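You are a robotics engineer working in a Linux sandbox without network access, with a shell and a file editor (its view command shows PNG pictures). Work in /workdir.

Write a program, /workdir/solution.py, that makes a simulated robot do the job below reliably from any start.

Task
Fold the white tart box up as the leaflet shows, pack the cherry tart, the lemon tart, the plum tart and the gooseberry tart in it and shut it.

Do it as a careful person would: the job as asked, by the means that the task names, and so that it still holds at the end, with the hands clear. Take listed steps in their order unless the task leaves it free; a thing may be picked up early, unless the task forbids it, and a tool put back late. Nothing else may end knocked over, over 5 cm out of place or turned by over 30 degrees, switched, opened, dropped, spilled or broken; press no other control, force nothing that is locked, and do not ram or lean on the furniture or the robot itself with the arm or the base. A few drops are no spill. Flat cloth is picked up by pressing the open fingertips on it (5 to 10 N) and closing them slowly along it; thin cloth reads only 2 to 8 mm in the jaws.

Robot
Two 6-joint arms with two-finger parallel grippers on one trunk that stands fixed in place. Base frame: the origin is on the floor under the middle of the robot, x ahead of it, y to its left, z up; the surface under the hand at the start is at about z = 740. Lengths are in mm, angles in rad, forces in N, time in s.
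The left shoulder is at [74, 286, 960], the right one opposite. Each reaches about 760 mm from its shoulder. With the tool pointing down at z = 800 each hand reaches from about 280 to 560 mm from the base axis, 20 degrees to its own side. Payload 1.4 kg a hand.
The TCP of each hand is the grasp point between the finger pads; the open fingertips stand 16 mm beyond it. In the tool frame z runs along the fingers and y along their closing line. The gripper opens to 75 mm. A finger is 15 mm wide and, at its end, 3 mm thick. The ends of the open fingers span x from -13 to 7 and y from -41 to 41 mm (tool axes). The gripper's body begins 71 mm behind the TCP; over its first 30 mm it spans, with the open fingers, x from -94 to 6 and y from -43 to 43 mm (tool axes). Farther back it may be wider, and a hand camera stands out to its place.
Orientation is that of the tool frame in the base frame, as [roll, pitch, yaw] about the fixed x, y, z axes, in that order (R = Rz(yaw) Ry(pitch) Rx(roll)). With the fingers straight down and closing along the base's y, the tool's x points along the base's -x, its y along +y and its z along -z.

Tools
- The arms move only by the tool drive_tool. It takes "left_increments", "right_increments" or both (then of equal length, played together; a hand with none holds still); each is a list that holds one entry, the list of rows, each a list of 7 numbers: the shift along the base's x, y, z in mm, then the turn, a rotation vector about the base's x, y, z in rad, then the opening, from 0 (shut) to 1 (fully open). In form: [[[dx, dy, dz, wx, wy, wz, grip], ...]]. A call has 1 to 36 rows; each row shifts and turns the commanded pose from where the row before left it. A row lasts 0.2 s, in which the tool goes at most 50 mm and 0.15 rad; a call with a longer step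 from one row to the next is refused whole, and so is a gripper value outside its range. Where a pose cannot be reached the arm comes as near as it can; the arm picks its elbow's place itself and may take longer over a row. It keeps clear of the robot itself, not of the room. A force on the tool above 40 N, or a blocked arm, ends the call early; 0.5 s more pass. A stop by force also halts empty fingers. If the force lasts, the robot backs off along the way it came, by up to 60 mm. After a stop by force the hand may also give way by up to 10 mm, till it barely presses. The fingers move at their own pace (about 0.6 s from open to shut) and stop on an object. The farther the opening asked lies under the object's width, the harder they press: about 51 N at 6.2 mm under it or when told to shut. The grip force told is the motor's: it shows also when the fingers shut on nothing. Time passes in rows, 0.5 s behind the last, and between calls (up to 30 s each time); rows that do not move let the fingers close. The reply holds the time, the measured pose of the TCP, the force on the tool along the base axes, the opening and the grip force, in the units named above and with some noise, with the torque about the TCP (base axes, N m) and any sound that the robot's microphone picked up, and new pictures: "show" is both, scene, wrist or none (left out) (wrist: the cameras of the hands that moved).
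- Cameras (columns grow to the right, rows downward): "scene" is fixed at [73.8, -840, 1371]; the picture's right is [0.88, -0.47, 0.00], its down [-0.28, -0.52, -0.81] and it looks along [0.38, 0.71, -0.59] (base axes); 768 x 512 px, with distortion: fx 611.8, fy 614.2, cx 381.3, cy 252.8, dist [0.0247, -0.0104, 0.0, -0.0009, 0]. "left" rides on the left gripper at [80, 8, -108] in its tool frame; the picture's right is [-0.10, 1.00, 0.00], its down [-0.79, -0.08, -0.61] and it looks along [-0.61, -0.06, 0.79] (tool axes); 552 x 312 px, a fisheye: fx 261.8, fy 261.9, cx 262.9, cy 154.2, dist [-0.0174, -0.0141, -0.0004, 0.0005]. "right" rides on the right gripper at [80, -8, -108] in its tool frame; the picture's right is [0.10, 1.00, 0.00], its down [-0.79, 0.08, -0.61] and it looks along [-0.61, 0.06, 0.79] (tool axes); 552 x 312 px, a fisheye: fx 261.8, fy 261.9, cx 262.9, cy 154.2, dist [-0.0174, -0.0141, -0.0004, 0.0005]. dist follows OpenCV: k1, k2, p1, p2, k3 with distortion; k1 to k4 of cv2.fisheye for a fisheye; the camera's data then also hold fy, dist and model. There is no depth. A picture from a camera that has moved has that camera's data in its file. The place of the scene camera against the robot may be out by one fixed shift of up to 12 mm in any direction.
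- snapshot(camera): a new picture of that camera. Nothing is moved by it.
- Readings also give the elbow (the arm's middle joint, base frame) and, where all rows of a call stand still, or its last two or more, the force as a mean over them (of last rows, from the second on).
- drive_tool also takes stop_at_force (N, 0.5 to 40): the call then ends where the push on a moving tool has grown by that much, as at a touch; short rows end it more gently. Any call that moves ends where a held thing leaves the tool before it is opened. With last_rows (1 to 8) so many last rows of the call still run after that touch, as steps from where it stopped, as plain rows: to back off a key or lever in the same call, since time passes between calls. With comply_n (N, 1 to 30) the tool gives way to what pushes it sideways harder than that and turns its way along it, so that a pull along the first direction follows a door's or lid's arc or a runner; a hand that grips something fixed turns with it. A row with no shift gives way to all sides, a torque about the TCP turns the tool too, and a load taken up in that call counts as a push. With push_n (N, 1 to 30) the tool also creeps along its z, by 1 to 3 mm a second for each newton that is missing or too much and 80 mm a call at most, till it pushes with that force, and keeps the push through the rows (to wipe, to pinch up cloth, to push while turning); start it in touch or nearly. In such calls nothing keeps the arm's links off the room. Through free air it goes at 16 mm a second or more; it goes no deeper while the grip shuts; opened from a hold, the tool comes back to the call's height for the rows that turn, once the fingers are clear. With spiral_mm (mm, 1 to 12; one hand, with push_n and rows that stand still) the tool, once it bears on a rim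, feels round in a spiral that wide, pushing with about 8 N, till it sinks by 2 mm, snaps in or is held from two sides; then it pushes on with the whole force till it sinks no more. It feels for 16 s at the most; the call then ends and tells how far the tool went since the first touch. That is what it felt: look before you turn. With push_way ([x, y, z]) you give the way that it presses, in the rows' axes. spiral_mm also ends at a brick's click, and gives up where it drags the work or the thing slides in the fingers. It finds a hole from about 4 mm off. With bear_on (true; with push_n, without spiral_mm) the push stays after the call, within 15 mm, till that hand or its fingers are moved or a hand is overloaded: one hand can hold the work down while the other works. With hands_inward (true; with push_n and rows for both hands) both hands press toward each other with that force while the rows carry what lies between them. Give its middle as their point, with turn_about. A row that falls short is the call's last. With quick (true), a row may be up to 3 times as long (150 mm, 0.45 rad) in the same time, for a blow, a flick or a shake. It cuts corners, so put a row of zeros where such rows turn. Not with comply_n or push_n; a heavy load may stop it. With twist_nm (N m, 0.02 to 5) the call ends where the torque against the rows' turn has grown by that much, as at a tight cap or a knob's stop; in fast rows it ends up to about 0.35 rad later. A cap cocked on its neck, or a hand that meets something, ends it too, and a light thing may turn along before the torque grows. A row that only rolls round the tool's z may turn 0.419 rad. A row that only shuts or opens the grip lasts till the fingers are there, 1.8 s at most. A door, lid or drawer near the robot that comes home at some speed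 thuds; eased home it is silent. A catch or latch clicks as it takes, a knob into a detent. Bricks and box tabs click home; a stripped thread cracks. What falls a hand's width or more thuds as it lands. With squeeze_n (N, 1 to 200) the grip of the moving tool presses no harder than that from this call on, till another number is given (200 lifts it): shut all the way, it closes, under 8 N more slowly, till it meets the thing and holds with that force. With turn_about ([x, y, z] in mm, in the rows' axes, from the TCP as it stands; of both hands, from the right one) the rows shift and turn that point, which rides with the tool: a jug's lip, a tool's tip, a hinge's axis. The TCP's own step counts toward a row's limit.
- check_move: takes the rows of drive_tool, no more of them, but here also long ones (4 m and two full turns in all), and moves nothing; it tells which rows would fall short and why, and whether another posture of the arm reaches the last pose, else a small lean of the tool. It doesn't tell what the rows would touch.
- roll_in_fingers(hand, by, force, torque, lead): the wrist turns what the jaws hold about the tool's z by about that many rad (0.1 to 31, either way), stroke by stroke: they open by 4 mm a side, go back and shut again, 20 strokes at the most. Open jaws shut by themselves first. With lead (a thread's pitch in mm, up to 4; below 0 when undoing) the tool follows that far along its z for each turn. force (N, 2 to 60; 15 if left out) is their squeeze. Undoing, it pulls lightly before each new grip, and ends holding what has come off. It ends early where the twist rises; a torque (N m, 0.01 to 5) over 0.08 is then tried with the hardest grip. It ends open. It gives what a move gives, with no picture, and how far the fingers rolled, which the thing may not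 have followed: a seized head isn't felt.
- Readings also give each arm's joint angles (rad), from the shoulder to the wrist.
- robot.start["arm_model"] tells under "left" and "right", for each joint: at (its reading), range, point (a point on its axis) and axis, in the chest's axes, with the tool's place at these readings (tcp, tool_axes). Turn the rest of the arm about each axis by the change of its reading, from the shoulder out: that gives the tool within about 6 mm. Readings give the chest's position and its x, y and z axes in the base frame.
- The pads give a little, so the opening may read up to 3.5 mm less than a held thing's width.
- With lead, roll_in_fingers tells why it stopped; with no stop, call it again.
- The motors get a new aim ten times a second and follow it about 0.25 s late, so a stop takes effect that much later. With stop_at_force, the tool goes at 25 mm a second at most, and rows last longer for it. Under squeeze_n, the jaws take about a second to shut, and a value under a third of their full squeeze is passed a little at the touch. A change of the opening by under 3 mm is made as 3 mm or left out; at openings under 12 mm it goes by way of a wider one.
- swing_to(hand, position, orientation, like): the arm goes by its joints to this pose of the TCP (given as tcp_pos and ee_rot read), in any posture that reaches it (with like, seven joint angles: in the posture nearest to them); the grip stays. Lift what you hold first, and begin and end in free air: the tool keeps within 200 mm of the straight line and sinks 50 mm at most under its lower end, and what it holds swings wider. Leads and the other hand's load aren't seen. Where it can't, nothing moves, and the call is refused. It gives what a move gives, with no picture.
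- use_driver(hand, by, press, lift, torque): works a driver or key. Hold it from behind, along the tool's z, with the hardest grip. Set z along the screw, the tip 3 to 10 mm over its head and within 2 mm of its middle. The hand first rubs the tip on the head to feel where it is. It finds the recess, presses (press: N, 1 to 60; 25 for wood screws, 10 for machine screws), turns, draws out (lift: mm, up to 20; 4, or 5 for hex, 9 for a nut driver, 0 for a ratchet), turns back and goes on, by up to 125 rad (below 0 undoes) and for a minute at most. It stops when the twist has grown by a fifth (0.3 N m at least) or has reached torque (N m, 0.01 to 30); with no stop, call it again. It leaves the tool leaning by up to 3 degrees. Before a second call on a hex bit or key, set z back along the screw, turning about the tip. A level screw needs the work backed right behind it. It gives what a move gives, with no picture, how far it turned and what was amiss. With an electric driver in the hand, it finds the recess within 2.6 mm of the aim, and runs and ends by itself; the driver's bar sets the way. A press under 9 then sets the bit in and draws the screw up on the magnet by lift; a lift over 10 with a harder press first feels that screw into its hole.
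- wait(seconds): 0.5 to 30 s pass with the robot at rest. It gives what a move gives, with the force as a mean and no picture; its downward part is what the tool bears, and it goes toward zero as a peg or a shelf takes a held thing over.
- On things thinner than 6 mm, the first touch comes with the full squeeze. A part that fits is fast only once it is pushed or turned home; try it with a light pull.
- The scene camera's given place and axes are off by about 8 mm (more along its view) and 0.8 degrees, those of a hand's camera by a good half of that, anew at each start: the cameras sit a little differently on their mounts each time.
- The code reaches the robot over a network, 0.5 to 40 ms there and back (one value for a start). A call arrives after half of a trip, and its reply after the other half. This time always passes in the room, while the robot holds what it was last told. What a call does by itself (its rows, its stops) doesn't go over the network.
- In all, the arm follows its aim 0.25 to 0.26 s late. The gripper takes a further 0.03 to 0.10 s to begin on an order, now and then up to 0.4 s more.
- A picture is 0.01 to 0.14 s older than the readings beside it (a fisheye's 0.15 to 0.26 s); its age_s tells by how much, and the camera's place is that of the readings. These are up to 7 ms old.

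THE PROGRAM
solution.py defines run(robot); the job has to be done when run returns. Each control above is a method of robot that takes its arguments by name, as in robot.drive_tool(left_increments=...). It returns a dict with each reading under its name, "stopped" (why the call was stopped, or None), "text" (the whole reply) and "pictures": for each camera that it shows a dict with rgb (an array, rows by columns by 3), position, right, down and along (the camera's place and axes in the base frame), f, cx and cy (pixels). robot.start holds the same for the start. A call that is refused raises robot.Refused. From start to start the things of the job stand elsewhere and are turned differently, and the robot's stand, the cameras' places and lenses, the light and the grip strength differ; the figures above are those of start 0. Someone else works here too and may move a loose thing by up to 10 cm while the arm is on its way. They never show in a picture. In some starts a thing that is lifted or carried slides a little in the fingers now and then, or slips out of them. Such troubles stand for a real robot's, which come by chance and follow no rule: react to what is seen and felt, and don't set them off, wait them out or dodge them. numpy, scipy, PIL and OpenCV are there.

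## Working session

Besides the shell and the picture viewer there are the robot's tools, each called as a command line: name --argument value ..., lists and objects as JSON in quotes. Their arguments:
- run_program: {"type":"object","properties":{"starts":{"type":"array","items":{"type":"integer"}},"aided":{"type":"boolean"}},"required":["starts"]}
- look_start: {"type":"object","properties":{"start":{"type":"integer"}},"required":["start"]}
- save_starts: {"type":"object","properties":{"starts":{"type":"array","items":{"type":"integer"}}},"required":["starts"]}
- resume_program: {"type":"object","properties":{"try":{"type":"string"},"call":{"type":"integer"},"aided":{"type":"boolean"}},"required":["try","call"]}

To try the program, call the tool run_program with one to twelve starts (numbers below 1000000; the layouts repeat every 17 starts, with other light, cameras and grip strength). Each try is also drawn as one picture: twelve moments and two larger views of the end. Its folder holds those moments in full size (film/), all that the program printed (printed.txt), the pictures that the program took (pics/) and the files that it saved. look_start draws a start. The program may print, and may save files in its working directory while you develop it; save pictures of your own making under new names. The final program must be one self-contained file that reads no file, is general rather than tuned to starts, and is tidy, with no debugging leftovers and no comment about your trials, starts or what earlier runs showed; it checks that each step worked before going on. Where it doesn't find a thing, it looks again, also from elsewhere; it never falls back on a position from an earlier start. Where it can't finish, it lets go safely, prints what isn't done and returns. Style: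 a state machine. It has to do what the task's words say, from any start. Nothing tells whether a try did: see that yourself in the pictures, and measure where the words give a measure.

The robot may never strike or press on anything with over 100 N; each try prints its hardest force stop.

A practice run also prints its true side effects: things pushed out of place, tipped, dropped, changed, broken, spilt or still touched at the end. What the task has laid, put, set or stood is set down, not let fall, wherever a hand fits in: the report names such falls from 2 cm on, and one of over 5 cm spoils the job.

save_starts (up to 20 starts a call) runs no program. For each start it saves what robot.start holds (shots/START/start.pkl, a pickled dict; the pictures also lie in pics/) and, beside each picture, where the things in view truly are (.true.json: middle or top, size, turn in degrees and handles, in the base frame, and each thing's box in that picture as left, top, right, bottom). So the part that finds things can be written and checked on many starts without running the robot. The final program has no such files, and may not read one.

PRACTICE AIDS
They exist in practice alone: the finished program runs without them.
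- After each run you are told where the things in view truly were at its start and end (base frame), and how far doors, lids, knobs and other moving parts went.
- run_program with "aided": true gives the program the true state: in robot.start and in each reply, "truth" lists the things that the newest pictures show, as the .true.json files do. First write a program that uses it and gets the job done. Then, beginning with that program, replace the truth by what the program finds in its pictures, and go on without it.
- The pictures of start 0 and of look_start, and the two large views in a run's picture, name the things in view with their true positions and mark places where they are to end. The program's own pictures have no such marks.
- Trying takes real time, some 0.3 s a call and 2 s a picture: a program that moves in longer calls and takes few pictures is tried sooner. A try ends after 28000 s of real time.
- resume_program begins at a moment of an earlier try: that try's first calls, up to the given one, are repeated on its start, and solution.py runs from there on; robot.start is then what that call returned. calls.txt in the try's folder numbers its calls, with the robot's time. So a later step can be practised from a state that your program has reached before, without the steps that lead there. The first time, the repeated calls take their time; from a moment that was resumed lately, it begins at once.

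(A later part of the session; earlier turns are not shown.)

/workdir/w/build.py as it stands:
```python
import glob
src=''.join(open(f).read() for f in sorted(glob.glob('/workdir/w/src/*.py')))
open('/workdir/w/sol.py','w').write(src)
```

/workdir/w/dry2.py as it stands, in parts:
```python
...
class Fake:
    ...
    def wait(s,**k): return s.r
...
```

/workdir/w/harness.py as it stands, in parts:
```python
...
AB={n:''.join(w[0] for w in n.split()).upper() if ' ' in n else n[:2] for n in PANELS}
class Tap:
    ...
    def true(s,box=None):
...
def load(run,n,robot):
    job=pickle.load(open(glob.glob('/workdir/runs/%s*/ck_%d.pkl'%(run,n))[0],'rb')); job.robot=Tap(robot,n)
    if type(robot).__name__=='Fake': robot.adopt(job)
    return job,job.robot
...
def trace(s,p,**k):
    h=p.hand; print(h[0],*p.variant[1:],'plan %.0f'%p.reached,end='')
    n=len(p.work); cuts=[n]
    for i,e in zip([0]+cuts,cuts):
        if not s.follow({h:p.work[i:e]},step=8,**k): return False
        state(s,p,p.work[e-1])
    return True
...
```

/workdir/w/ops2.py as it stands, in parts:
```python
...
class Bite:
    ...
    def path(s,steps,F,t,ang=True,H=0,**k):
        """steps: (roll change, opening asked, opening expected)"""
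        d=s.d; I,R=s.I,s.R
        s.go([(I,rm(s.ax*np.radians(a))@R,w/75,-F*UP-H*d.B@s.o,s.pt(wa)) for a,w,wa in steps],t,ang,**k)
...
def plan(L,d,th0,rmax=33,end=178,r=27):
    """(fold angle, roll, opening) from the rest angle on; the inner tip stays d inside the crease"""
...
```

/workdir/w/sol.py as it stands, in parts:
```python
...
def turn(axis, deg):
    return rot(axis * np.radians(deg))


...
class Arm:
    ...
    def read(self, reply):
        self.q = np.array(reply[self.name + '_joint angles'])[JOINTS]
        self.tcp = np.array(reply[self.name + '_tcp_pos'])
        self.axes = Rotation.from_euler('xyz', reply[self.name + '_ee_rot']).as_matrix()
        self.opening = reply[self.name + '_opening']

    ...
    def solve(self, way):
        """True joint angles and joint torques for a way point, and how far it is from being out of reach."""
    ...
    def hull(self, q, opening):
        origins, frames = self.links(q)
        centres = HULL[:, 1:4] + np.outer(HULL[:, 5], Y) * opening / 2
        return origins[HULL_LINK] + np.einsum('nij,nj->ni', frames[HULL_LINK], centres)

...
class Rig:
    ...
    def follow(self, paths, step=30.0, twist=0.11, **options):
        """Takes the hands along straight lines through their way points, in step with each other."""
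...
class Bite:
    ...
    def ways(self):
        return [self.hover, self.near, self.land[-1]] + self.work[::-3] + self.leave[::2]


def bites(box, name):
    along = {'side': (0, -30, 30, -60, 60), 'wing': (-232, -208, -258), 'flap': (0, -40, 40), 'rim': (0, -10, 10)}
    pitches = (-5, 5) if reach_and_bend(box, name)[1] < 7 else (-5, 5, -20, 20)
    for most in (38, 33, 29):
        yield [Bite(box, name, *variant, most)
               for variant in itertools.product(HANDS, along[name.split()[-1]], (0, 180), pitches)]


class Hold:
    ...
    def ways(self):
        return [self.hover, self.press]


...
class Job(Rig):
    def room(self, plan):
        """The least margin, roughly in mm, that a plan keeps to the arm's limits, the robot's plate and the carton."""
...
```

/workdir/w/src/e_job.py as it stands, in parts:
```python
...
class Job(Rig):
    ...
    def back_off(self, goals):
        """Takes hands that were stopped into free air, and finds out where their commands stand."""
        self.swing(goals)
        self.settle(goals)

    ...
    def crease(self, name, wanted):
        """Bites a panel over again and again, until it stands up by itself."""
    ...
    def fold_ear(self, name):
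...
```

```bash
cd /workdir; cat w/src/d_plan.py w/src/e_job.py
```

```text
# ---------------------------------------------------------------- ways of working the card

def rest_angle(bent):
    """Where a crease comes to rest after it has been bent this far."""
    return max(0.0, 0.55 * bent - 5)


def fold_steps(length, inside, start, most, end):
    """Fold angle, roll and opening while the outer finger turns a panel over, the inner one standing `inside`."""
    height, roll, stuck, steps = length * sin(start), 0.0, True, []
    for angle in np.arange(start, end, 2.0):
        edge = vec(inside + length * cos(angle), length * sin(angle))
        on_face = np.degrees(np.arctan2(27 * sin(angle) + 1.5, inside + 27 * cos(angle)))
        if angle - roll < 90:
            stuck = stuck and np.hypot(*edge) > height + 5 and angle - roll <= 60
            if stuck:
                wanted = np.degrees(np.arctan2(edge[1], edge[0]) - np.arcsin(height / np.hypot(*edge)))
                if wanted > most and angle - roll < 50:
                    break
                stuck = wanted <= most
                roll = min(wanted, most)
            else:
                roll = min(most, max(roll, min(roll + 1.5, on_face)))
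            width = edge @ vec(cos(roll), sin(roll))
        else:
            roll = min(roll + 1.5, most, on_face)
            width = inside * sin(angle) / sin(angle - roll)
            if inside * sin(roll) / sin(angle - roll) < 14 or edge @ vec(cos(roll), sin(roll)) < 4:
                break
        steps.append((angle, roll, width + 1.5 * sin(min(angle, 90))))
    return steps


def reach_and_bend(box, name):
    """How far a panel reaches from its crease and how far it is bent; the rim counts with the inner wall."""
    names = ['rim', 'inner'] if name == 'rim' else [name]
    return sum(PANELS[n].length for n in names) - 3 * (name == 'rim'), sum(box[n] for n in names)


class Bite:
    """One hand across a crease: the inner finger pins the card down, the outer one turns the panel over."""

    def __init__(self, box, name, hand, along, flip, pitch, most):
        self.name, self.hand, self.variant = name, hand, (hand, along, flip, pitch, most)
        panel, (length, start) = PANELS[name], reach_and_bend(box, name)
        self.touched = [p.name for p in FOLDS if panel.index in p.chain] + [n for n in PANELS if 'ear' in n and name == 'rim']
        start = np.clip(start, 0, 80)
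        flat = start < 7
        out, axis = box.R @ panel.out, box.R @ panel.axis
        crease = box.at(panel.hinge * np.abs(panel.out) + along * np.abs(panel.axis) + Z * CARD)
        R = box.R @ ori(flip + 90 * abs(panel.out[0]), pitch)
        corner = 7 if pitch > 0 else -10
        if flat:
            R = turn(Z, 10 * np.sign(corner * np.cross(out, R[:, 0])[2])) @ R
        sense = np.sign(out @ R[:, 1])
        inside = min(OPEN - 4 - length * cos(start), length + 9)
        end = 139 if 'side' in name else 161
        steps = fold_steps(length, inside, start, min(most, 24) if flat else most, end)
        self.reached = steps[-1][0]
        pinning, self.squeeze, lead = (25, 17, 12) if flat else (19, 11, 7) if start < 24 else (14, 18, 3)

        def way(roll, width, asked, press=0.0, lift=0.0, share=1.0, aside=0.0):
            pin = Way(crease - (inside + 1.5 - aside) * out + lift * Z, turn(axis, roll) @ R, asked,
                      -press * Z - press * np.clip(0.22 - roll / 120, 0, 0.22) * out,
                      vec(corner, -sense * (width / 2 + 1.5), 16))
            return by_point(pin, pin.point * (1, 2 * share - 1, 1))

        dip, aside = -4.0 if flat else -1.0, 10 * sin(start)
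        self.hover = way(0, OPEN, OPEN, lift=max(45, length * sin(start) + 20), aside=aside)
        self.near = way(dip, OPEN, OPEN, lift=11, aside=aside)
        self.land = [way(dip, OPEN, OPEN, lift=5), way(dip, OPEN, OPEN, 5, share=0.6),
                     way(dip, OPEN, OPEN, pinning, share=0.85)]
        asked, marks = OPEN, steps[:1]
        for step in steps:
            if abs(step[1] - marks[-1][1]) > 3.5 or marks[-1][2] - step[2] > 3.5 or step is steps[-1]:
                marks.append(step)
        self.work = [way(dip * part, steps[0][2], steps[0][2] - min(less, lead), pinning, share=0.85) for part, less in (
            (1, 4), (0.95, 4), (0.9, 4), (0.8, 8), (0.65, 8), (0.5, 12), (0.35, 12), (0.2, 12))[::1 if flat else 3]]
        for angle, roll, width in marks:
            wanted = width - np.interp(angle - roll, (25, 80), (lead, 1))
            if wanted < asked - 3:
                asked = wanted
            self.work.append(way(roll, width, asked, pinning))
        self.axis, self.out, self.crease, self.sense, self.corner = axis, out, crease, sense, corner
        if inside > length + 4 and end > 160:
            self.reached, grip = 180, inside - 29
            self.work += [way(12, grip + 1, grip, 12, share=0.6), way(6, grip, grip, 16, share=0.3),
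                          way(2, grip, grip, 18, share=0.15), way(1, grip, grip, 18, share=0.15)]
            marks = [(0, 17, 64), (0, 23, grip + 14), (0, 23, grip + 4), (0, 16, grip - 4), (0, 6, grip - 8)]
        else:
            marks = marks[::-3][::-1]
        self.leave = [way(roll, min(OPEN, width + 8), min(OPEN, width + 8), 12) for _, roll, width in marks[::-1]]
        self.leave += [way(0, OPEN, OPEN, 8), way(0, OPEN, OPEN, lift=5), way(0, OPEN, OPEN, lift=15, aside=aside),
                       way(0, OPEN, OPEN, lift=72, aside=aside)]

    def ways(self):
        return [self.hover, self.near, self.land[-1]] + self.work[::-3] + self.leave[::2]


def bites(box, name):
    along = {'side': (0, -30, 30, -60, 60), 'wing': (-232, -208, -258), 'flap': (0, -40, 40), 'rim': (0, -10, 10)}
    pitches = (-5, 5) if reach_and_bend(box, name)[1] < 7 else (-5, 5, -20, 20)
    for most in (38, 33, 29):
        yield [Bite(box, name, *variant, most)
               for variant in itertools.product(HANDS, along[name.split()[-1]], (0, 180), pitches)]


class Hold:
    """Shut fingers press the carton down."""
    touched = ()

    def __init__(self, box, hand, v, yaw, pitch, roll):
        self.hand, self.variant = hand, (hand, v, yaw, pitch, roll)
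        R = box.R @ turn(X, roll) @ ori(yaw, pitch)
        way = lambda lift, press=0: Way(box.at(0, v, CARD + lift), R, 0, -press * Z, vec(7 if pitch > 0 else -3, 0, 16))
        self.hover, self.near, self.press = way(75), way(10), way(0, 17)

    def ways(self):
        return [self.hover, self.press]


def holds(box, hand, places):
    side = 1 if hand == 'left' else -1
    return [Hold(box, hand, v, side * yaw, pitch, -side * roll)
            for v, yaw, pitch, roll in itertools.product(places, (-70, -35, 0, 35), (5, 20), (0, 15, 28))]


class EarSweep:
    """One finger swings an ear round, and the jaws nip it flat against its side."""

    def __init__(self, box, name, hand, flip, pitch, roll):
        self.name, self.hand, self.variant = name, hand, (hand, flip, pitch, roll)
        ear = PANELS[name]
        side = FOLDS[ear.parent - 1]
        self.touched = (name, side.name)
        inward, ahead = -box.R @ side.out, box.R @ ear.out
        hinge = box.at(side.hinge * X + ear.hinge * Y + 44 * Z)
        R = box.R @ turn(Y, -roll) @ ori(flip + 90, pitch)
        sense = np.sign(inward @ R[:, 1])

        def way(angle, lift=0.0, radius=38.0):
            width = np.clip(radius * sin(min(angle, 90)) + 24, 20, OPEN)
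            return Way(hinge + radius * (sin(angle) * inward + cos(angle) * ahead) + lift * Z, R, width,
                       point=vec(-4, sense * (width / 2 + 3), 4))

        first = np.clip(box[name], 0, 100) - 38
        nip = lambda opening, lift=0.0: Way(hinge + 2 * inward - 36 * ahead + lift * Z, R, opening, point=vec(-4, 0, 4))
        self.hover = way(first, 50)._replace(opening=OPEN)
        self.near = way(first)
        self.work = [way(angle) for angle in np.arange(first + 15, 140, 14)] + [nip(46), nip(28)] + [nip(0)] * 5
        self.leave = [nip(40), nip(OPEN), nip(OPEN), nip(OPEN, 55)]

    def ways(self):
        return [self.hover, self.near] + self.work[:-4:2] + self.leave[-2:]


def ear_sweeps(box, name, hand):
    return [EarSweep(box, name, hand, *variant)
            for variant in itertools.product((0, 180), (0, -15, 15, 28), (0, 10, -10, 18))]


# ---------------------------------------------------------------- the job

def gap(a, b):
    """The least distance between the hulls of the two arms, each in several postures."""
    return (cdist(a.reshape(-1, 3), b.reshape(-1, 3))
            - np.tile(HULL_RADIUS, len(a))[:, None] - np.tile(HULL_RADIUS, len(b))).min()


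class Job(Rig):

    def room(self, plan):
        """The least margin, roughly in mm, that a plan keeps to the arm's limits, the robot's plate and the carton."""
        arm, least, hulls, told = self.arms[plan.hand], 40, [], []
        for way in plan.ways():
            q, torque, room = arm.solve(way)
            least = min(least, room)
            if least < 0:
                return least
            hulls.append(arm.hull(q, way.opening))
            told += [arm.hull(q + torque / SERVO, way.opening)] if torque.any() else []
        plan.hulls = np.array(hulls + told)
        plate = np.hypot(np.maximum(plan.hulls[..., 0] - 155, 0), np.maximum(np.abs(plan.hulls[..., 2] - 850) - 15, 0))
        return min(least, (plate - HULL_RADIUS).min(), self.box.gap(np.array(hulls), plan.touched) + 10)

    def choose(self, groups, enough=12):
        """The roomiest plan of the first group that has one with room enough."""
        best, most = None, 0
        for group in groups:
            for plan in group:
                room = self.room(plan)
                if room > most:
                    best, most = plan, room
            if most > enough:
                break
        if not best:
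            raise Trouble('the carton is out of reach')
        return best

    def choose_pair(self, holds, plans):
        """The holding hand's plan and the working hand's that leave the most room together."""
        ranked = lambda group, n: sorted(((self.room(p), p) for p in group), key=lambda x: -x[0])[:n]
        pairs = [(min(a, b, gap(hold.hulls, plan.hulls)), hold, plan)
                 for (a, hold), (b, plan) in itertools.product(ranked(holds, 50), ranked(plans, 10)) if min(a, b) > 0]
        room, hold, plan = max(pairs, key=lambda x: x[0], default=(0, None, None))
        if room <= 0:
            raise Trouble('the carton is out of reach')
        print('pair %.0f' % room, hold.variant, plan.variant)
        return hold, plan

    def park(self, hand):
        if self.arms[hand].tcp[2] < 950 or self.arms[hand].tcp[1] * self.arms[hand].side < 350:
            self.go({hand: Way(vec(290, 400 * self.arms[hand].side, 960), ori(0, 10), OPEN)})

    def above(self, hand, way, height=110):
        """The way point lifted clear of the carton, and drawn back as far as the arm needs for that."""
        way = way._replace(at=way.at + Z * max(0, TABLE + height - way.at[2]))
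        inward = unit((self.arms[hand].root - way.at) * (1, 1, 0))
        for back in range(0, 100, 10):
            drawn = way._replace(at=way.at + back * inward, R=turn(np.cross(Z, inward), back / 4) @ way.R)
            if self.arms[hand].solve(drawn)[2] > 6:
                return drawn
        return way

    def go(self, goals):
        now = {h: self.arms[h].here(goals[h].point) for h in goals}
        if any(np.linalg.norm(now[h].at - g.at) > 45 or np.linalg.norm(rotvec(now[h].R @ g.R.T)) > 0.5
               for h, g in goals.items()):
            self.swing({h: self.above(h, now[h]) for h in goals})
            self.swing({h: self.above(h, g) for h, g in goals.items()})
        self.follow({h: [g, g] for h, g in goals.items()})

    def back_off(self, goals):
        """Takes hands that were stopped into free air, and finds out where their commands stand."""
        self.swing(goals)
        self.settle(goals)

    def look(self, hand, ranges=None):
        """Takes a picture and finds the carton in it; the folds in `ranges` may lie anywhere between two angles."""
        box, view = self.box, self.view(hand)
        before = box.origin, box.R
        for attempt in range(2):
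            if attempt:
                box.search({hand: view}, 70, 16)
                ranges = {name: (0, high) for name, (_, high) in (ranges or {}).items()}
            if ranges:
                box.scan(hand, view, ranges)
            self.q = box.see_carton(hand, view)
            if self.q > GOOD_FIT:
                return True
        box.origin, box.R = before
        return False

    def survey(self, ranges=None, reach=140, twist=28):
        """Finds the carton anew, from high up and with both cameras."""
        box = self.box
        for x, y in ((400, 190), (340, 230), (440, 170)):
            self.go({h: Way(vec(x, box.at(0, -60, 0)[1] + y * a.side, 960), ori(-10 * a.side), OPEN)
                     for h, a in self.arms.items()})
            views = {h: self.view(h) for h in HANDS}
            box.search(views, reach, twist)
            found = False
            for h in HANDS:
                if ranges:
                    box.scan(h, views[h], ranges)
                found |= box.see_carton(h, views[h]) > GOOD_FIT
            if found:
                return
        raise Trouble('the carton is not to be seen')

    def find_blank(self):
        self.survey(reach=200, twist=44)
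        for hand, v in (('right', -150), ('left', 20)):
            self.park(other(hand))
            for yaw, height in ((25, 110), (-15, 60)):
                self.go({hand: Way(self.box.at(-30, v, height), self.box.R @ ori(yaw * self.arms[hand].side, 10), OPEN)})
                self.look(hand)

    def crease(self, name, wanted):
        """Bites a panel over again and again, until it stands up by itself."""
        box, plan, ranges = self.box, None, None
        for _ in range(12):
            plan = plan and Bite(box, name, *plan.variant)
            if not plan or self.room(plan) < 12:
                plan = self.choose(bites(box, name))
            hand = plan.hand
            self.park(other(hand))
            self.go({hand: plan.hover})
            if not self.look(hand, ranges):
                self.note(name)
                self.survey(ranges)
                continue
            self.note(name)
            start = reach_and_bend(box, name)[1]
            if start > wanted:
                return
            plan, ranges = Bite(box, name, *plan.variant), None
            if self.room(plan) < 0:
                continue
            self.follow({hand: [plan.hover]})
            self.settle({hand: plan.near})
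            if not (self.follow({hand: plan.land}, step=8) and self.trace(plan, squeeze_n=plan.squeeze)
                    and self.follow({hand: plan.leave}, step=10, squeeze_n=200)):
                self.back_off({hand: plan.leave[-1]})
            box.loosen(shift=5, yaw=2, folds=0.5)
            if name == 'rim':
                box.expect('rim', rest_angle(plan.reached / 2), 3)
                box.expect('inner', rest_angle(plan.reached / 2), 5)
                ranges = {'inner': (-6, 30)}
            else:
                box.expect(name, max(start, rest_angle(plan.reached)), 10)
                ranges = {name: (max(start - 6, 0), box[name] + 12)}
        raise Trouble('the %s does not stand up' % name)

    def hold(self, plan):
        self.go({plan.hand: plan.hover})
        self.look(plan.hand)
        plan = Hold(self.box, *plan.variant)
        self.follow({plan.hand: [plan.hover, plan.near]})
        self.follow({plan.hand: [plan.press._replace(force=-4 * Z), plan.press]}, step=6)
        return plan

    def release(self, plan):
        self.follow({plan.hand: [plan.near._replace(at=plan.press.at), plan.near, plan.hover]}, step=20)

    def fold_ear(self, name):
        box, hand = self.box, 'left' if 'front' in name else 'right'
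        hold, plan = self.choose_pair(holds(box, other(hand), (-40, -120) if hand == 'left' else (40, 112)),
                                      ear_sweeps(box, name, hand))
        self.park(hand)
        hold = self.hold(hold)
        self.go({hand: plan.hover})
        self.look(hand)
        self.note(name)
        plan = EarSweep(box, name, *plan.variant)
        self.follow({hand: [plan.hover, plan.near._replace(at=plan.near.at + 40 * Z)]})
        self.settle({hand: plan.near})
        self.follow({hand: plan.work}, step=10, squeeze_n=10)
        self.robot.peek(box)
        self.follow({hand: plan.leave}, step=12, squeeze_n=200)
        box.loosen(shift=3, yaw=1.5, folds=1)
        box.expect(name, 94, 10)
        self.look(hand, {name: (30, 110)})
        self.release(hold)
        self.note(name)
```

View /workdir/w/leaf.png

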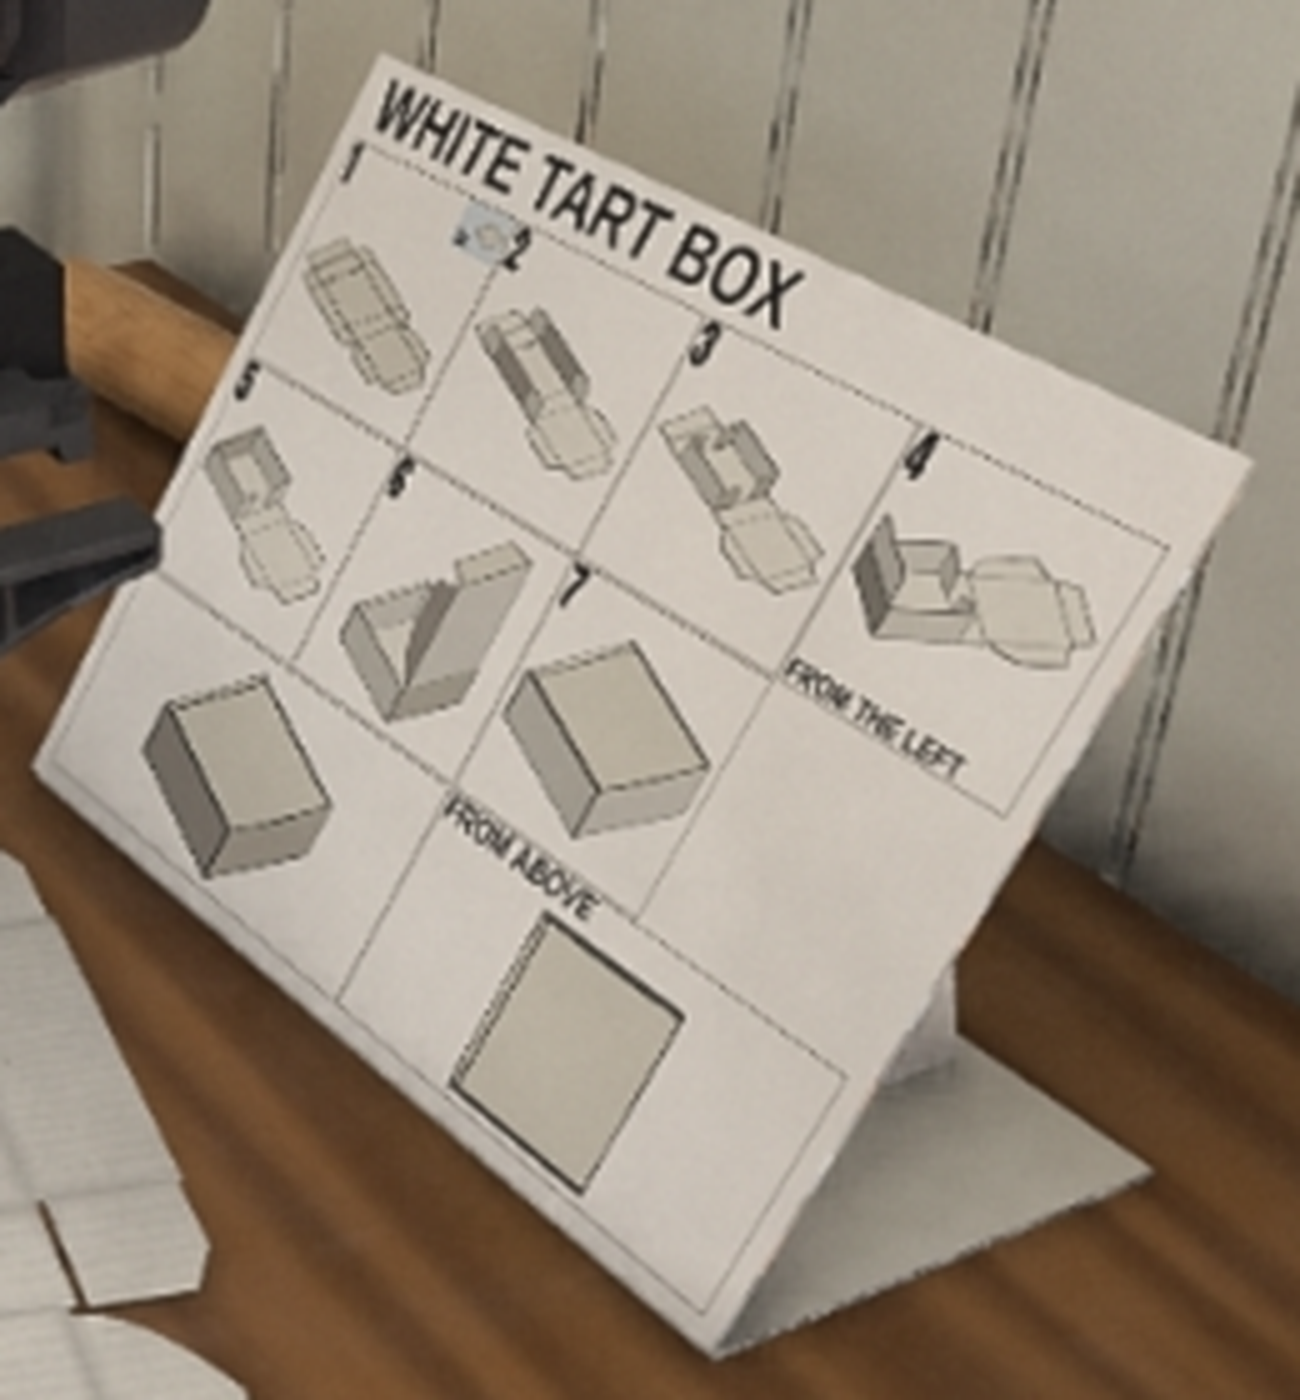

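```bash
cd /workdir; cat runs/052_start14/printed.txt | cut -c1-220; cat runs/053_start14/printed.txt | cut -c1-220; cat w/dry2.py; cat w/mont.py; python -c "
import json;d=json.load(open('w/shots/14/'+[f for f in __import__('os').listdir('w/shots/14') if 'true' in f][0])) if False else None
"; ls shots/14 shots/14/pics 2>/dev/null
```

```text
  #31 q0.83 NS -0/-0
l 60 180 5 38 plan 32 | th4 r25/23 w59/59 g0 in16 z1 sl-5  #47 q0.88 NS 4/5
r -60 0 20 38 plan 37 | th38 r23/23 w62/59 g8 in17 z1 sl-1  #58 q0.88 NS 14/15
r -60 0 20 38 plan 67 | th63 r36/37 w54/53 g2 in14 z1 sl3  #69 q0.88 NS 28/30
r -60 0 20 38 plan 128 | th68 r42/38 w44/23 g8 in2 z2 sl12  #78 >> stopped in row 2 (right hand): the held thing left the tool; the commanded pose is now the measured one 
  #85 q0.87 NS 35/37
r -60 0 20 38 plan 127 | th116 r40/38 w23/24 g0 in19 z1 sl0  #96 q0.86 NS 56/58
r -60 0 20 38 plan 160 | th134 r36/32 w21/20 g3 in34 z1 sl-3  #105 q0.82 NS 67/69
r -60 0 20 38 plan 161 | th135 r25/22 w29/28 g3 in42 z1 sl2  #116 q0.87 NS 71/72
r -60 0 20 38 plan 160 | th135 r23/20 w33/31 g2 in46 z0 sl1  #127 q0.82 NS 74/74
r -60 0 20 38 plan 180 | th105 r6/1 w28/27 g8 in30 z0 sl8  #138 q0.76 NS 76/77
r -60 0 20 38 plan 180 | th132 r6/1 w29/30 g4 in34 z0 sl4  #149 q0.87 NS 78/78
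r -60 0 20 38 plan 180 | th135 r7/1 w31/31 g4 in37 z1 sl1  #160 q0.78 NS 79/79
r -60 0 20 38 plan 180 | th135 r6/1 w33/32 g4 in39 z0 sl1Traceback (most recent call last):
  File "<frozen runpy>", line 203, in _run_module_as_main
  File "<frozen runpy>", line 88, in _run_code
  File "solution.py", line 6, in run
    j.crease(name,86); print(tap.true(j.box))
    ~~~~~~~~^^^^^^^^^
  File "/workdir/w/sol.py", line 1032, in crease
    raise Trouble('the %s does not stand up' % name)
sol.Trouble: the near side does not stand up
r -60 0 20 38 plan 138 | th123 r39/38 w30/31 g0 in35 z0 sl1 | th124 r39/38 w30/31 g0 in35 z0 sl1  #108 q0.82 NS 73/72
#110  true [435, 41] y-11 est [431, 32] y-12.5 NS=73/72
r -60 0 20 38 plan 138 | th126 r30/29 w42/42 g0 in54 z1 sl1 | th126 r29/29 w42/42 g0 in54 z-0 sl1  #122 q0.81 NS 72/71
#124  true [435, 41] y-11 est [431, 32] y-12.4 NS=72/71
import sys; sys.path.insert(0,'/workdir/w')
from harness import *
import json
os.chdir('/tmp')
class Fake:
    Refused=Exception
    def __init__(s,n):
        s.start=pickle.load(open(f'/workdir/shots/{n}/start.pkl','rb')); s.start['truth']=json.load(open(f'/workdir/shots/{n}/pics/000_scene.true.json'))['things']; s.start.update(stopped=None,text='')
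        s.arms={h:Arm(h,s.start) for h in HANDS}; s.r=dict(s.start); s.worst={}; s.rows=0; s.calls=0
    def adopt(s,job):
        for h in HANDS: s.arms[h].command=job.arms[h].command
    def snapshot(s,camera): return {k:s.start[k] for k in ('pictures','truth')}
    def check_move(s,**k): return dict(s.r,text='fine')
    def wait(s,**k): return s.r
    def drive_tool(s,**k):
        s.calls+=1; s.r=dict(s.r); n=max(len(v[0]) for kk,v in k.items() if kk.endswith('increments')); s.rows+=n; assert n<=36
        for i in range(n):
            for h,a in s.arms.items():
                if h+'_increments' in k:
                    r=np.array(k[h+'_increments'][0][i]); assert np.linalg.norm(r[:3])<=50 and np.linalg.norm(r[3:6])<=0.15,r
                    a.command=a.command[0]+r[:3],rot(r[3:6])@a.command[1]; a.opening=75*r[6]
                a.q,spare=a.inverse(*a.command); m=min((a.q-a.limits[:,0]).min(),(a.limits[:,1]-a.q).min())
                if spare<0 or m<0: s.flag('reach '+h,min(spare,m*200))
            H=[a.hull(a.q,a.opening) for a in s.arms.values()]; g=(np.linalg.norm(H[0][:,None]-H[1],axis=2)-HULL_RADIUS-HULL_RADIUS[:,None]).min()
            if g<8: s.flag('gap',g)
        for h,a in s.arms.items():
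            q=np.zeros(7); q[JOINTS]=a.q; s.r.update({h+'_joint angles':q,h+'_tcp_pos':a.command[0],h+'_ee_rot':Rotation.from_matrix(a.command[1]).as_euler('xyz'),h+'_opening':a.opening})
        if s.worst: print('  !call',s.calls,{k:round(v) for k,v in s.worst.items()},[a.command[0].round().tolist() for a in s.arms.values()]); s.worst={}
        return s.r
    def flag(s,k,v): s.worst[k]=min(s.worst.get(k,99),v)
def find(j):
    b=j.robot.start['truth'][0]; j.box.R=turn(Z,b['yaw']-180); j.box.origin=vec(*b['centre'][:2],740)-j.box.R[:,1]*1.8
import harness; harness.measure=lambda j,h:(np.zeros(3),np.eye(3),np.zeros(21),1)
Job.find_blank=find; Job.look=lambda *a,**k:True; Arm.correct=lambda s:0
if __name__=='__main__':
    sys.path.insert(0,'/workdir'); import solution
    for n in sys.argv[1:] or [14]:
        f=Fake(int(n)); t=time.time()
        try: solution.run(f)
        except Trouble as e: print('TROUBLE',e)
        print(n,'dry done',f.calls,'calls',f.rows,'rows %.0f s'%(time.time()-t))
import sys
from PIL import Image, ImageDraw
def mont(files,out,cols=2,scale=1.0,size=None):
    ims=[Image.open(f).convert('RGB') for f in files]
    if size is None: size=(int(max(i.width for i in ims)*scale),int(max(i.height for i in ims)*scale))
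    rows=(len(ims)+cols-1)//cols
    W=Image.new('RGB',(size[0]*cols,size[1]*rows))
    for k,(im,f) in enumerate(zip(ims,files)):
        s=min(size[0]/im.width,size[1]/im.height)
        im=im.resize((int(im.width*s),int(im.height*s)),Image.LANCZOS)
        ImageDraw.Draw(im).text((3,3),f.split('/')[-1],fill=(0,255,0))
        W.paste(im,((k%cols)*size[0],(k//cols)*size[1]))
    W.save(out)
if __name__=='__main__':
    mont(sys.argv[3:],'/workdir/w/m.png',int(sys.argv[1]),float(sys.argv[2]))
shots/14:
pics
start.pkl

shots/14/pics:
000_left.json
000_left.png
000_left.true.json
000_right.json
000_right.png
000_right.true.json
000_scene.json
000_scene.png
000_scene.true.json
```

```bash
cd /workdir; python - <<'E'
import re
p='w/src/d_plan.py'; s=open(p).read()
s=s.replace("end = 139 if 'side' in name else 161","end = 149 if 'side' in name else 161")
open(p,'w').write(s)
p='w/src/e_job.py'; s=open(p).read()
s=s.replace("""            if not (self.follow({hand: plan.land}, step=8) and self.trace(plan, squeeze_n=plan.squeeze)
                    and self.follow({hand: plan.leave}, step=10, squeeze_n=200)):
                self.back_off({hand: plan.leave[-1]})
""","""            bent = self.follow({hand: plan.land}, step=8) and self.trace(plan, squeeze_n=plan.squeeze)
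            if bent and plan.reached > 120:
                self.robot.wait(seconds=25)
            if not (bent and self.follow({hand: plan.leave}, step=10, squeeze_n=200)):
                self.back_off({hand: plan.leave[-1]})
""")
s=s.replace("box[name] + 12)}","box[name] + 18)}")
open(p,'w').write(s)
E
cat > solution.py <<'E'
import sys; sys.path.insert(0,'/workdir/w')
from harness import *
def run(robot):
    j,tap=load('052',96,robot); Tap.strict=False
    j.crease('near side',74); print(tap.true(j.box))
    j.crease('far side',74); print(tap.true(j.box))
    j.fold_ear('near back ear'); print(tap.true(j.box))
E
```

```text
(no output)
```

resume_program --try "052_start14" --call 96 --aided true

```text
start 14: the program crashed; ended at 191 s after 14 calls; force stops 0; side effects: none; picture: runs/054_start14/film.png
truly, at the start (base frame, mm): white tart box middle [415.0, 49.0, 741.0], turned 170.0 degrees; cherry tart middle [439.0, 442.0, 750.0], turned 147.0 degrees; white tart box inside top [414.0, 47.0, 743.0], turned 170.0 degrees; lemon tart middle [543.0, 374.0, 750.0], turned -117.0 degrees; plum tart middle [332.0, -359.0, 750.0], turned -134.0 degrees; gooseberry tart middle [640.0, -308.0, 750.0], turned 64.0 degrees; white tart box right front ear middle [330.0, 179.0, 741.0], turned to -0.0 degrees (shut 90.0, open 0.0); white tart box wall top middle [440.0, 187.0, 741.0], turned to -0.0 degrees (shut 90.0, open 0.0); white tart box front wall middle [435.0, 159.0, 741.0], turned to -0.0 degrees (shut 90.0, open 0.0); white tart box inner wall middle [445.0, 215.0, 741.0], turned to -0.0 degrees (shut 90.0, open 0.0); white tart box right lid wing middle [279.0, -153.0, 741.0], turned to 0.0 degrees (shut 90.0, open 0.0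); white tart box right side middle [309.0, 68.0, 741.0], turned to -0.0 degrees (shut 90.0, open 0.0); white tart box right back ear middle [289.0, -42.0, 741.0], turned to 0.0 degrees (shut 90.0, open 0.0); white tart box lid middle [375.0, -167.0, 741.0], turned to 0.0 degrees (shut 90.0, open 0.0); white tart box back wall middle [394.0, -62.0, 741.0], turned to -0.0 degrees (shut 90.0, open 0.0); white tart box lid flap middle [356.0, -268.0, 741.0], turned to 0.0 degrees (shut 90.0, open 0.0)
truly, at the end (base frame, mm): white tart box middle [435.0, 43.0, 742.0], turned 169.0 degrees; cherry tart middle [439.0, 442.0, 750.0], turned 147.0 degrees; white tart box inside top [434.0, 42.0, 743.0], turned 169.0 degrees; lemon tart middle [543.0, 374.0, 750.0], turned -117.0 degrees; plum tart middle [332.0, -359.0, 750.0], turned -134.0 degrees; gooseberry tart middle [640.0, -308.0, 750.0], turned 64.0 degrees; white tart box right back ear middle [328.0, -49.0, 766.0], turned to 0.0 degrees (shut 90.0, open 0.0); white tart box right side middle [349.0, 60.0, 767.0], turned to 77.1 degrees (shut 90.0, open 0.0); white tart box back wall middle [413.0, -67.0, 742.0], turned to 0.0 degrees (shut 90.0, open 0.0); white tart box right front ear middle [371.0, 171.0, 766.0], turned to 0.0 degrees (shut 90.0, open 0.0); white tart box right lid wing middle [297.0, -156.0, 742.0], turned to 0.0 degrees (shut 90.0, open 0.0); white tart box lid middle [393.0, -172.0, 741.0], turned to -0.0 degrees (shut 90.0, open 0.0); white tart box front wall middle [456.0, 154.0, 742.0], turned to 0.1 degrees (shut 90.0, open 0.0); white tart box left back ear middle [518.0, -87.0, 742.0], turned to 0.1 degrees (shut 90.0, open 0.0); white tart box left side middle [540.0, 23.0,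 742.0], turned to 0.4 degrees (shut 90.0, open 0.0); white tart box wall top middle [462.0, 182.0, 742.0], turned to -0.0 degrees (shut 90.0, open 0.0)
truly, parts that move: white tart box right front ear turns from 90 (shut) to 0 (open) degrees: -0 at the start, -0 to -0 on the way, 0 at the end; white tart box wall top turns from 90 (shut) to 0 (open) degrees: -0 at the start, -0 to -0 on the way, -0 at the end; white tart box front wall turns from 90 (shut) to 0 (open) degrees: -0 at the start, -0 to 0.1 on the way, 0.1 at the end; white tart box inner wall turns from 90 (shut) to 0 (open) degrees: -0 at the start, -0 to -0 on the way, -0 at the end; white tart box right lid wing turns from 90 (shut) to 0 (open) degrees: 0 at the start, 0 to 0 on the way, 0 at the end; white tart box right side turns from 90 (shut) to 0 (open) degrees: -0 at the start, -0 to 130 on the way, 77.1 at the end; white tart box right back ear turns from 90 (shut) to 0 (open) degrees: 0 at the start, 0 to 0 on the way, 0 at the end; white tart box lid turns from 90 (shut) to 0 (open) degrees: 0 at the start, 0 to 0 on the way, -0 at the end
  #98 q0.82 NS 56/57
r -60 0 20 38 plan 147 | th130 r39/38 w27/27 g0 in38 z0 sl1  #110 q0.85 NS 77/78
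true [435, 41] y-11 est [432, 30] y-12.8 NS=77/78
Traceback (most recent call last):
  File "solution.py", line 6, in run
    j.crease('far side',74); print(tap.true(j.box))
    ~~~~~~~~^^^^^^^^^^^^^^^
  File "/workdir/w/sol.py", line 1005, in crease
    plan = self.choose(bites(box, name))
  File "/workdir/w/sol.py", line 917, in choose
    raise Trouble('the carton is out of reach')
sol.Trouble: the carton is out of reach
```

```bash
cd /workdir; cat > w/t12.py <<'E'
import sys; sys.path.insert(0,'/workdir/w')
from dry2 import *
f=Fake(14); j=Job(f); b=j.box
def best(name,ang):
    b.angles[:]=0; b.angles[INDEX[name]]=ang
    return [max(j.room(p) for p in g) for g in bites(b,name)]
import multiprocessing as mp
def job(a):
    cx,cy,yaw=a
    b.origin=vec(cx,cy,740); b.R=turn(Z,yaw)
    return '%4d %4d %3d  '%a+'  '.join('%s %s'%(AB[n],'/'.join('%3d'%max(max(best(n,x)[:2]),-99) for x in (0,30))) for n in ('near side','far side','near wing','far wing','flap','rim'))
with mp.Pool(2) as p:
    for r in p.imap(job,[(cx,cy,yaw) for cy,yaw in ((40,0),(40,-25),(0,30),(150,0),(220,-15),(-80,20)) for cx in (340,370,400,430)]): print(r,flush=True)
E
time python w/t12.py
```

```text
 340   40   0  NS   4/  8  FS  21/ 31  NW  16/ 20  FW  23/ 32  fl  29/ 34  ri  28/ 34
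 370   40   0  NS  25/ 32  FS  20/ 30  NW  26/ 32  FW  21/ 31  fl  30/ 35  ri  27/ 36
 400   40   0  NS  24/ 31  FS  18/ 30  NW  25/ 31  FW  19/ 30  fl  28/ 35  ri  25/ 35
 430   40   0  NS  22/ 31  FS  14/ 26  NW  23/ 30  FW  18/ 29  fl  27/ 34  ri  24/ 35
 340   40 -25  NS  25/ 30  FS  23/ 32  NW  -5/ -3  FW  29/ 24  fl   4/ 27  ri  27/ 35
 370   40 -25  NS  24/ 31  FS  21/ 32  NW  -4/ -6  FW  29/ 35  fl  22/ 31  ri  25/ 34
 400   40 -25  NS  23/ 32  FS  20/ 31  NW   9/ 15  FW  28/ 35  fl  28/ 32  ri  23/ 34
 430   40 -25  NS  22/ 32  FS  13/ 28  NW  24/ 32  FW  26/ 34  fl  28/ 33  ri  22/ 33
 340    0  30  NS  24/ 31  FS  25/ 33  NW  22/ 30  FW  17/ 28  fl  24/ 33  ri  21/ 29
 370    0  30  NS  24/ 32  FS  23/ 32  NW  21/ 28  FW  11/ 25  fl  23/ 32  ri  25/ 32
 400    0  30  NS  24/ 33  FS  22/ 32  NW  19/ -1  FW  -5/ -6  fl  21/ 31  ri  24/ 33
 430    0  30  NS  23/ 32  FS  20/ 31  NW  16/ -2  FW -62/-64  fl  19/ 30  ri  23/ 33
 340  150   0  NS   4/  8  FS  22/ 32  NW  16/ 20  FW  22/ 32  fl  26/ 33  ri  31/ 36
 370  150   0  NS  27/ 32  FS  21/ 31  NW  25/ 32  FW  20/ 31  fl  26/ 33  ri  29/ 37
 400  150   0  NS  25/ 31  FS  19/ 30  NW  23/ 31  FW  19/ 30  fl  25/ 33  ri  28/ 36
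 430  150   0  NS  24/ 31  FS  17/ 29  NW  22/ 30  FW  17/ 29  fl  24/ 32  ri  26/ 35
 340  220 -15  NS  22/ 31  FS  22/ 31  NW   0/  0  FW  25/ 33  fl  23/ 31  ri  29/ 37
 370  220 -15  NS  27/ 31  FS  20/ 30  NW   1/  8  FW  24/ 33  fl  22/ 32  ri  27/ 36
 400  220 -15  NS  26/ 31  FS  18/ 29  NW  23/ 31  FW  22/ 32  fl  22/ 31  ri  26/ 35
 430  220 -15  NS  24/ 30  FS  17/ 28  NW  23/ 32  FW  20/ 31  fl  22/ 31  ri  24/ 34
 340  -80  20  NS  26/ 31  FS  21/ 31  NW  25/ 31  FW  20/ 30  fl  27/ 34  ri  22/ 33
 370  -80  20  NS  25/ 31  FS  19/ 31  NW  23/ 30  FW  18/ 29  fl  25/ 33  ri  22/ 33
 400  -80  20  NS  24/ 31  FS  16/ 28  NW  22/ 29  FW  16/ 28  fl  23/ 32  ri  21/ 33
 430  -80  20  NS  22/ 31  FS  10/ 27  NW  20/ 25  FW  10/ 25  fl  22/ 32  ri  20/ 32
real	0m55.582s
user	1m49.601s
sys	0m0.101s
```

```bash
cd /workdir; cat > w/t13.py <<'E'
import sys; sys.path.insert(0,'/workdir/w')
from dry2 import *
j,tap=load('054',110,Fake(14)); b=j.box
print(b.origin,b.angles,[a.errors[:12]*57.3 for a in j.arms.values()])
for g in bites(b,'far side'):
    out=[]
    for p in g:
        arm=j.arms[p.hand]
        S=[arm.solve(w) for w in p.ways()]
        r=min(s[2] for s in S)
        hulls=np.array([arm.hull(s[0],w.opening) for s,w in zip(S,p.ways())])
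        out.append((round(r),round(b.gap(hulls,p.touched)),int(np.argmin([s[2] for s in S])),p.variant))
    print(sorted(out,reverse=True)[:5])
E
python w/t13.py
```

```text
[431.6  30.1 740. ] [ 0.   0.6 -0.4  0.8  0.1 -0.  -0.  77.9  0.6 -0.3  0.   0.   0.8  1.   0.1] [array([ 1. , -0. , -0.2, -0.3,  0.7,  3.6,  0. , -0.1,  0. ,  0.3, -0. ,  0.2]), array([-0.6, -0.9,  1.4,  0.5,  0.9, -0.3, -0. ,  0. , -0. , -0. ,  0.1, -0. ])]
[(-8, 86, 1, ('left', 60, 0, -5, 38)), (-16, 85, 8, ('right', -60, 180, 5, 38)), (-42, 86, 1, ('left', 30, 0, -5, 38)), (-48, 86, 1, ('left', 0, 0, -5, 38)), (-53, 85, 1, ('right', -30, 180, 5, 38))]
[(-8, 86, 1, ('left', 60, 0, -5, 33)), (-16, 85, 8, ('right', -60, 180, 5, 33)), (-42, 86, 1, ('left', 30, 0, -5, 33)), (-48, 86, 1, ('left', 0, 0, -5, 33)), (-53, 85, 1, ('right', -30, 180, 5, 33))]
[(-8, 86, 1, ('left', 60, 0, -5, 29)), (-16, 85, 8, ('right', -60, 180, 5, 29)), (-42, 86, 1, ('left', 30, 0, -5, 29)), (-48, 86, 1, ('left', 0, 0, -5, 29)), (-53, 85, 1, ('right', -30, 180, 5, 29))]
```

```bash
cd /workdir; cat w/top.py; python - <<'E'
import json
for n in range(17):
    T={}
    for c in ('scene','left','right'):
        for t in json.load(open(f'shots/{n}/pics/000_{c}.true.json'))['things']: T[t['name']]=t
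    b=T['white tart box']
    print(n,[int(x) for x in b['centre'][:2]],int(b['yaw']%360-180),{k.split()[0]:[int(x) for x in t['centre'][:2]] for k,t in T.items() if 'box' not in k})
E
```

```text
from base import *
import sys
ims=[]
for s in range(17):
    st=pickle.load(open(f'/workdir/shots/{s}/start.pkl','rb')); pic=st['pictures']['scene']
    pic={k:(np.array(v,float) if k in('position','right','down','along','dist') else v) for k,v in pic.items()}
    T=json.load(open(f'/workdir/shots/{s}/pics/000_scene.true.json'))['things']
    k=3.2; ys=np.arange(650,-650,-k); xs=np.arange(900,100,-k)
    X,Y=np.meshgrid(xs,ys,indexing='ij'); px=proj(pic,np.stack([X,Y,X*0+740],-1)).astype(np.float32)
    im=cv2.remap(pic['rgb'][:,:,::-1].copy(),px[...,0],px[...,1],cv2.INTER_LINEAR)
    P=lambda x,y:(int((650-y)/k),int((900-x)/k))
    for t in T:
        if t['name'].endswith(' tart'): cv2.circle(im,P(*t['centre'][:2]),8,(0,255,255),1)
    for x in (300,400,500,600): cv2.line(im,P(x,10),P(x,-10),(0,0,255),1)
    cv2.putText(im,str(s),(3,16),0,0.6,(0,255,0),2); ims.append(im)
ims+=[ims[0]*0]*3
cv2.imwrite('m.png',np.vstack([np.hstack(ims[i:i+4]) for i in range(0,20,4)]))
0 [400, -35] -14 {'cherry': [277, 249], 'lemon': [389, 315], 'plum': [322, -435], 'gooseberry': [442, -520]}
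1 [403, -16] 36 {'cherry': [388, 229], 'lemon': [663, 286], 'plum': [396, -387], 'gooseberry': [533, -503]}
2 [396, 153] 6 {'cherry': [506, 485], 'lemon': [518, 394], 'plum': [449, -249], 'gooseberry': [342, -296]}
3 [397, -11] -30 {'cherry': [326, 274], 'lemon': [484, 353], 'plum': [375, -460], 'gooseberry': [444, -302]}
4 [512, 156] -10 {'cherry': [384, 476], 'lemon': [701, 379], 'plum': [406, -256], 'gooseberry': [349, -337]}
5 [480, -38] 6 {'cherry': [453, 383], 'lemon': [583, 246], 'plum': [340, -350], 'gooseberry': [588, -476]}
6 [347, 43] -6 {'cherry': [350, 306], 'lemon': [482, 314], 'plum': [283, -355], 'gooseberry': [433, -400]}
7 [479, 126] 12 {'cherry': [382, 394], 'lemon': [607, 351], 'plum': [403, -309], 'gooseberry': [490, -374]}
8 [358, -24] -30 {'cherry': [227, 286], 'lemon': [513, 181], 'plum': [320, -409], 'gooseberry': [402, -350]}
9 [417, 9] 17 {'cherry': [307, 273], 'lemon': [459, 341], 'plum': [340, -315], 'gooseberry': [498, -465]}
10 [470, -90] 20 {'cherry': [412, 238], 'lemon': [570, 330], 'plum': [409, -449], 'gooseberry': [722, -441]}
11 [456, 37] 3 {'cherry': [392, 442], 'lemon': [623, 300], 'plum': [535, -403], 'gooseberry': [393, -406]}
12 [521, 157] 20 {'cherry': [339, 308], 'lemon': [546, 456], 'plum': [461, -209], 'gooseberry': [603, -246]}
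13 [366, 30] 2 {'cherry': [486, 382], 'lemon': [306, 267], 'plum': [325, -472], 'gooseberry': [413, -368]}
14 [415, 49] -10 {'cherry': [439, 442], 'lemon': [543, 374], 'plum': [332, -359], 'gooseberry': [640, -308]}
15 [340, 121] -15 {'cherry': [421, 389], 'lemon': [333, 401], 'plum': [515, -316], 'gooseberry': [324, -411]}
16 [396, 222] -15 {'cherry': [537, 492], 'lemon': [290, 438], 'plum': [393, -265], 'gooseberry': [598, -164]}
```

```bash
cd /workdir/w; python top.py
```

```text
(no output)
```

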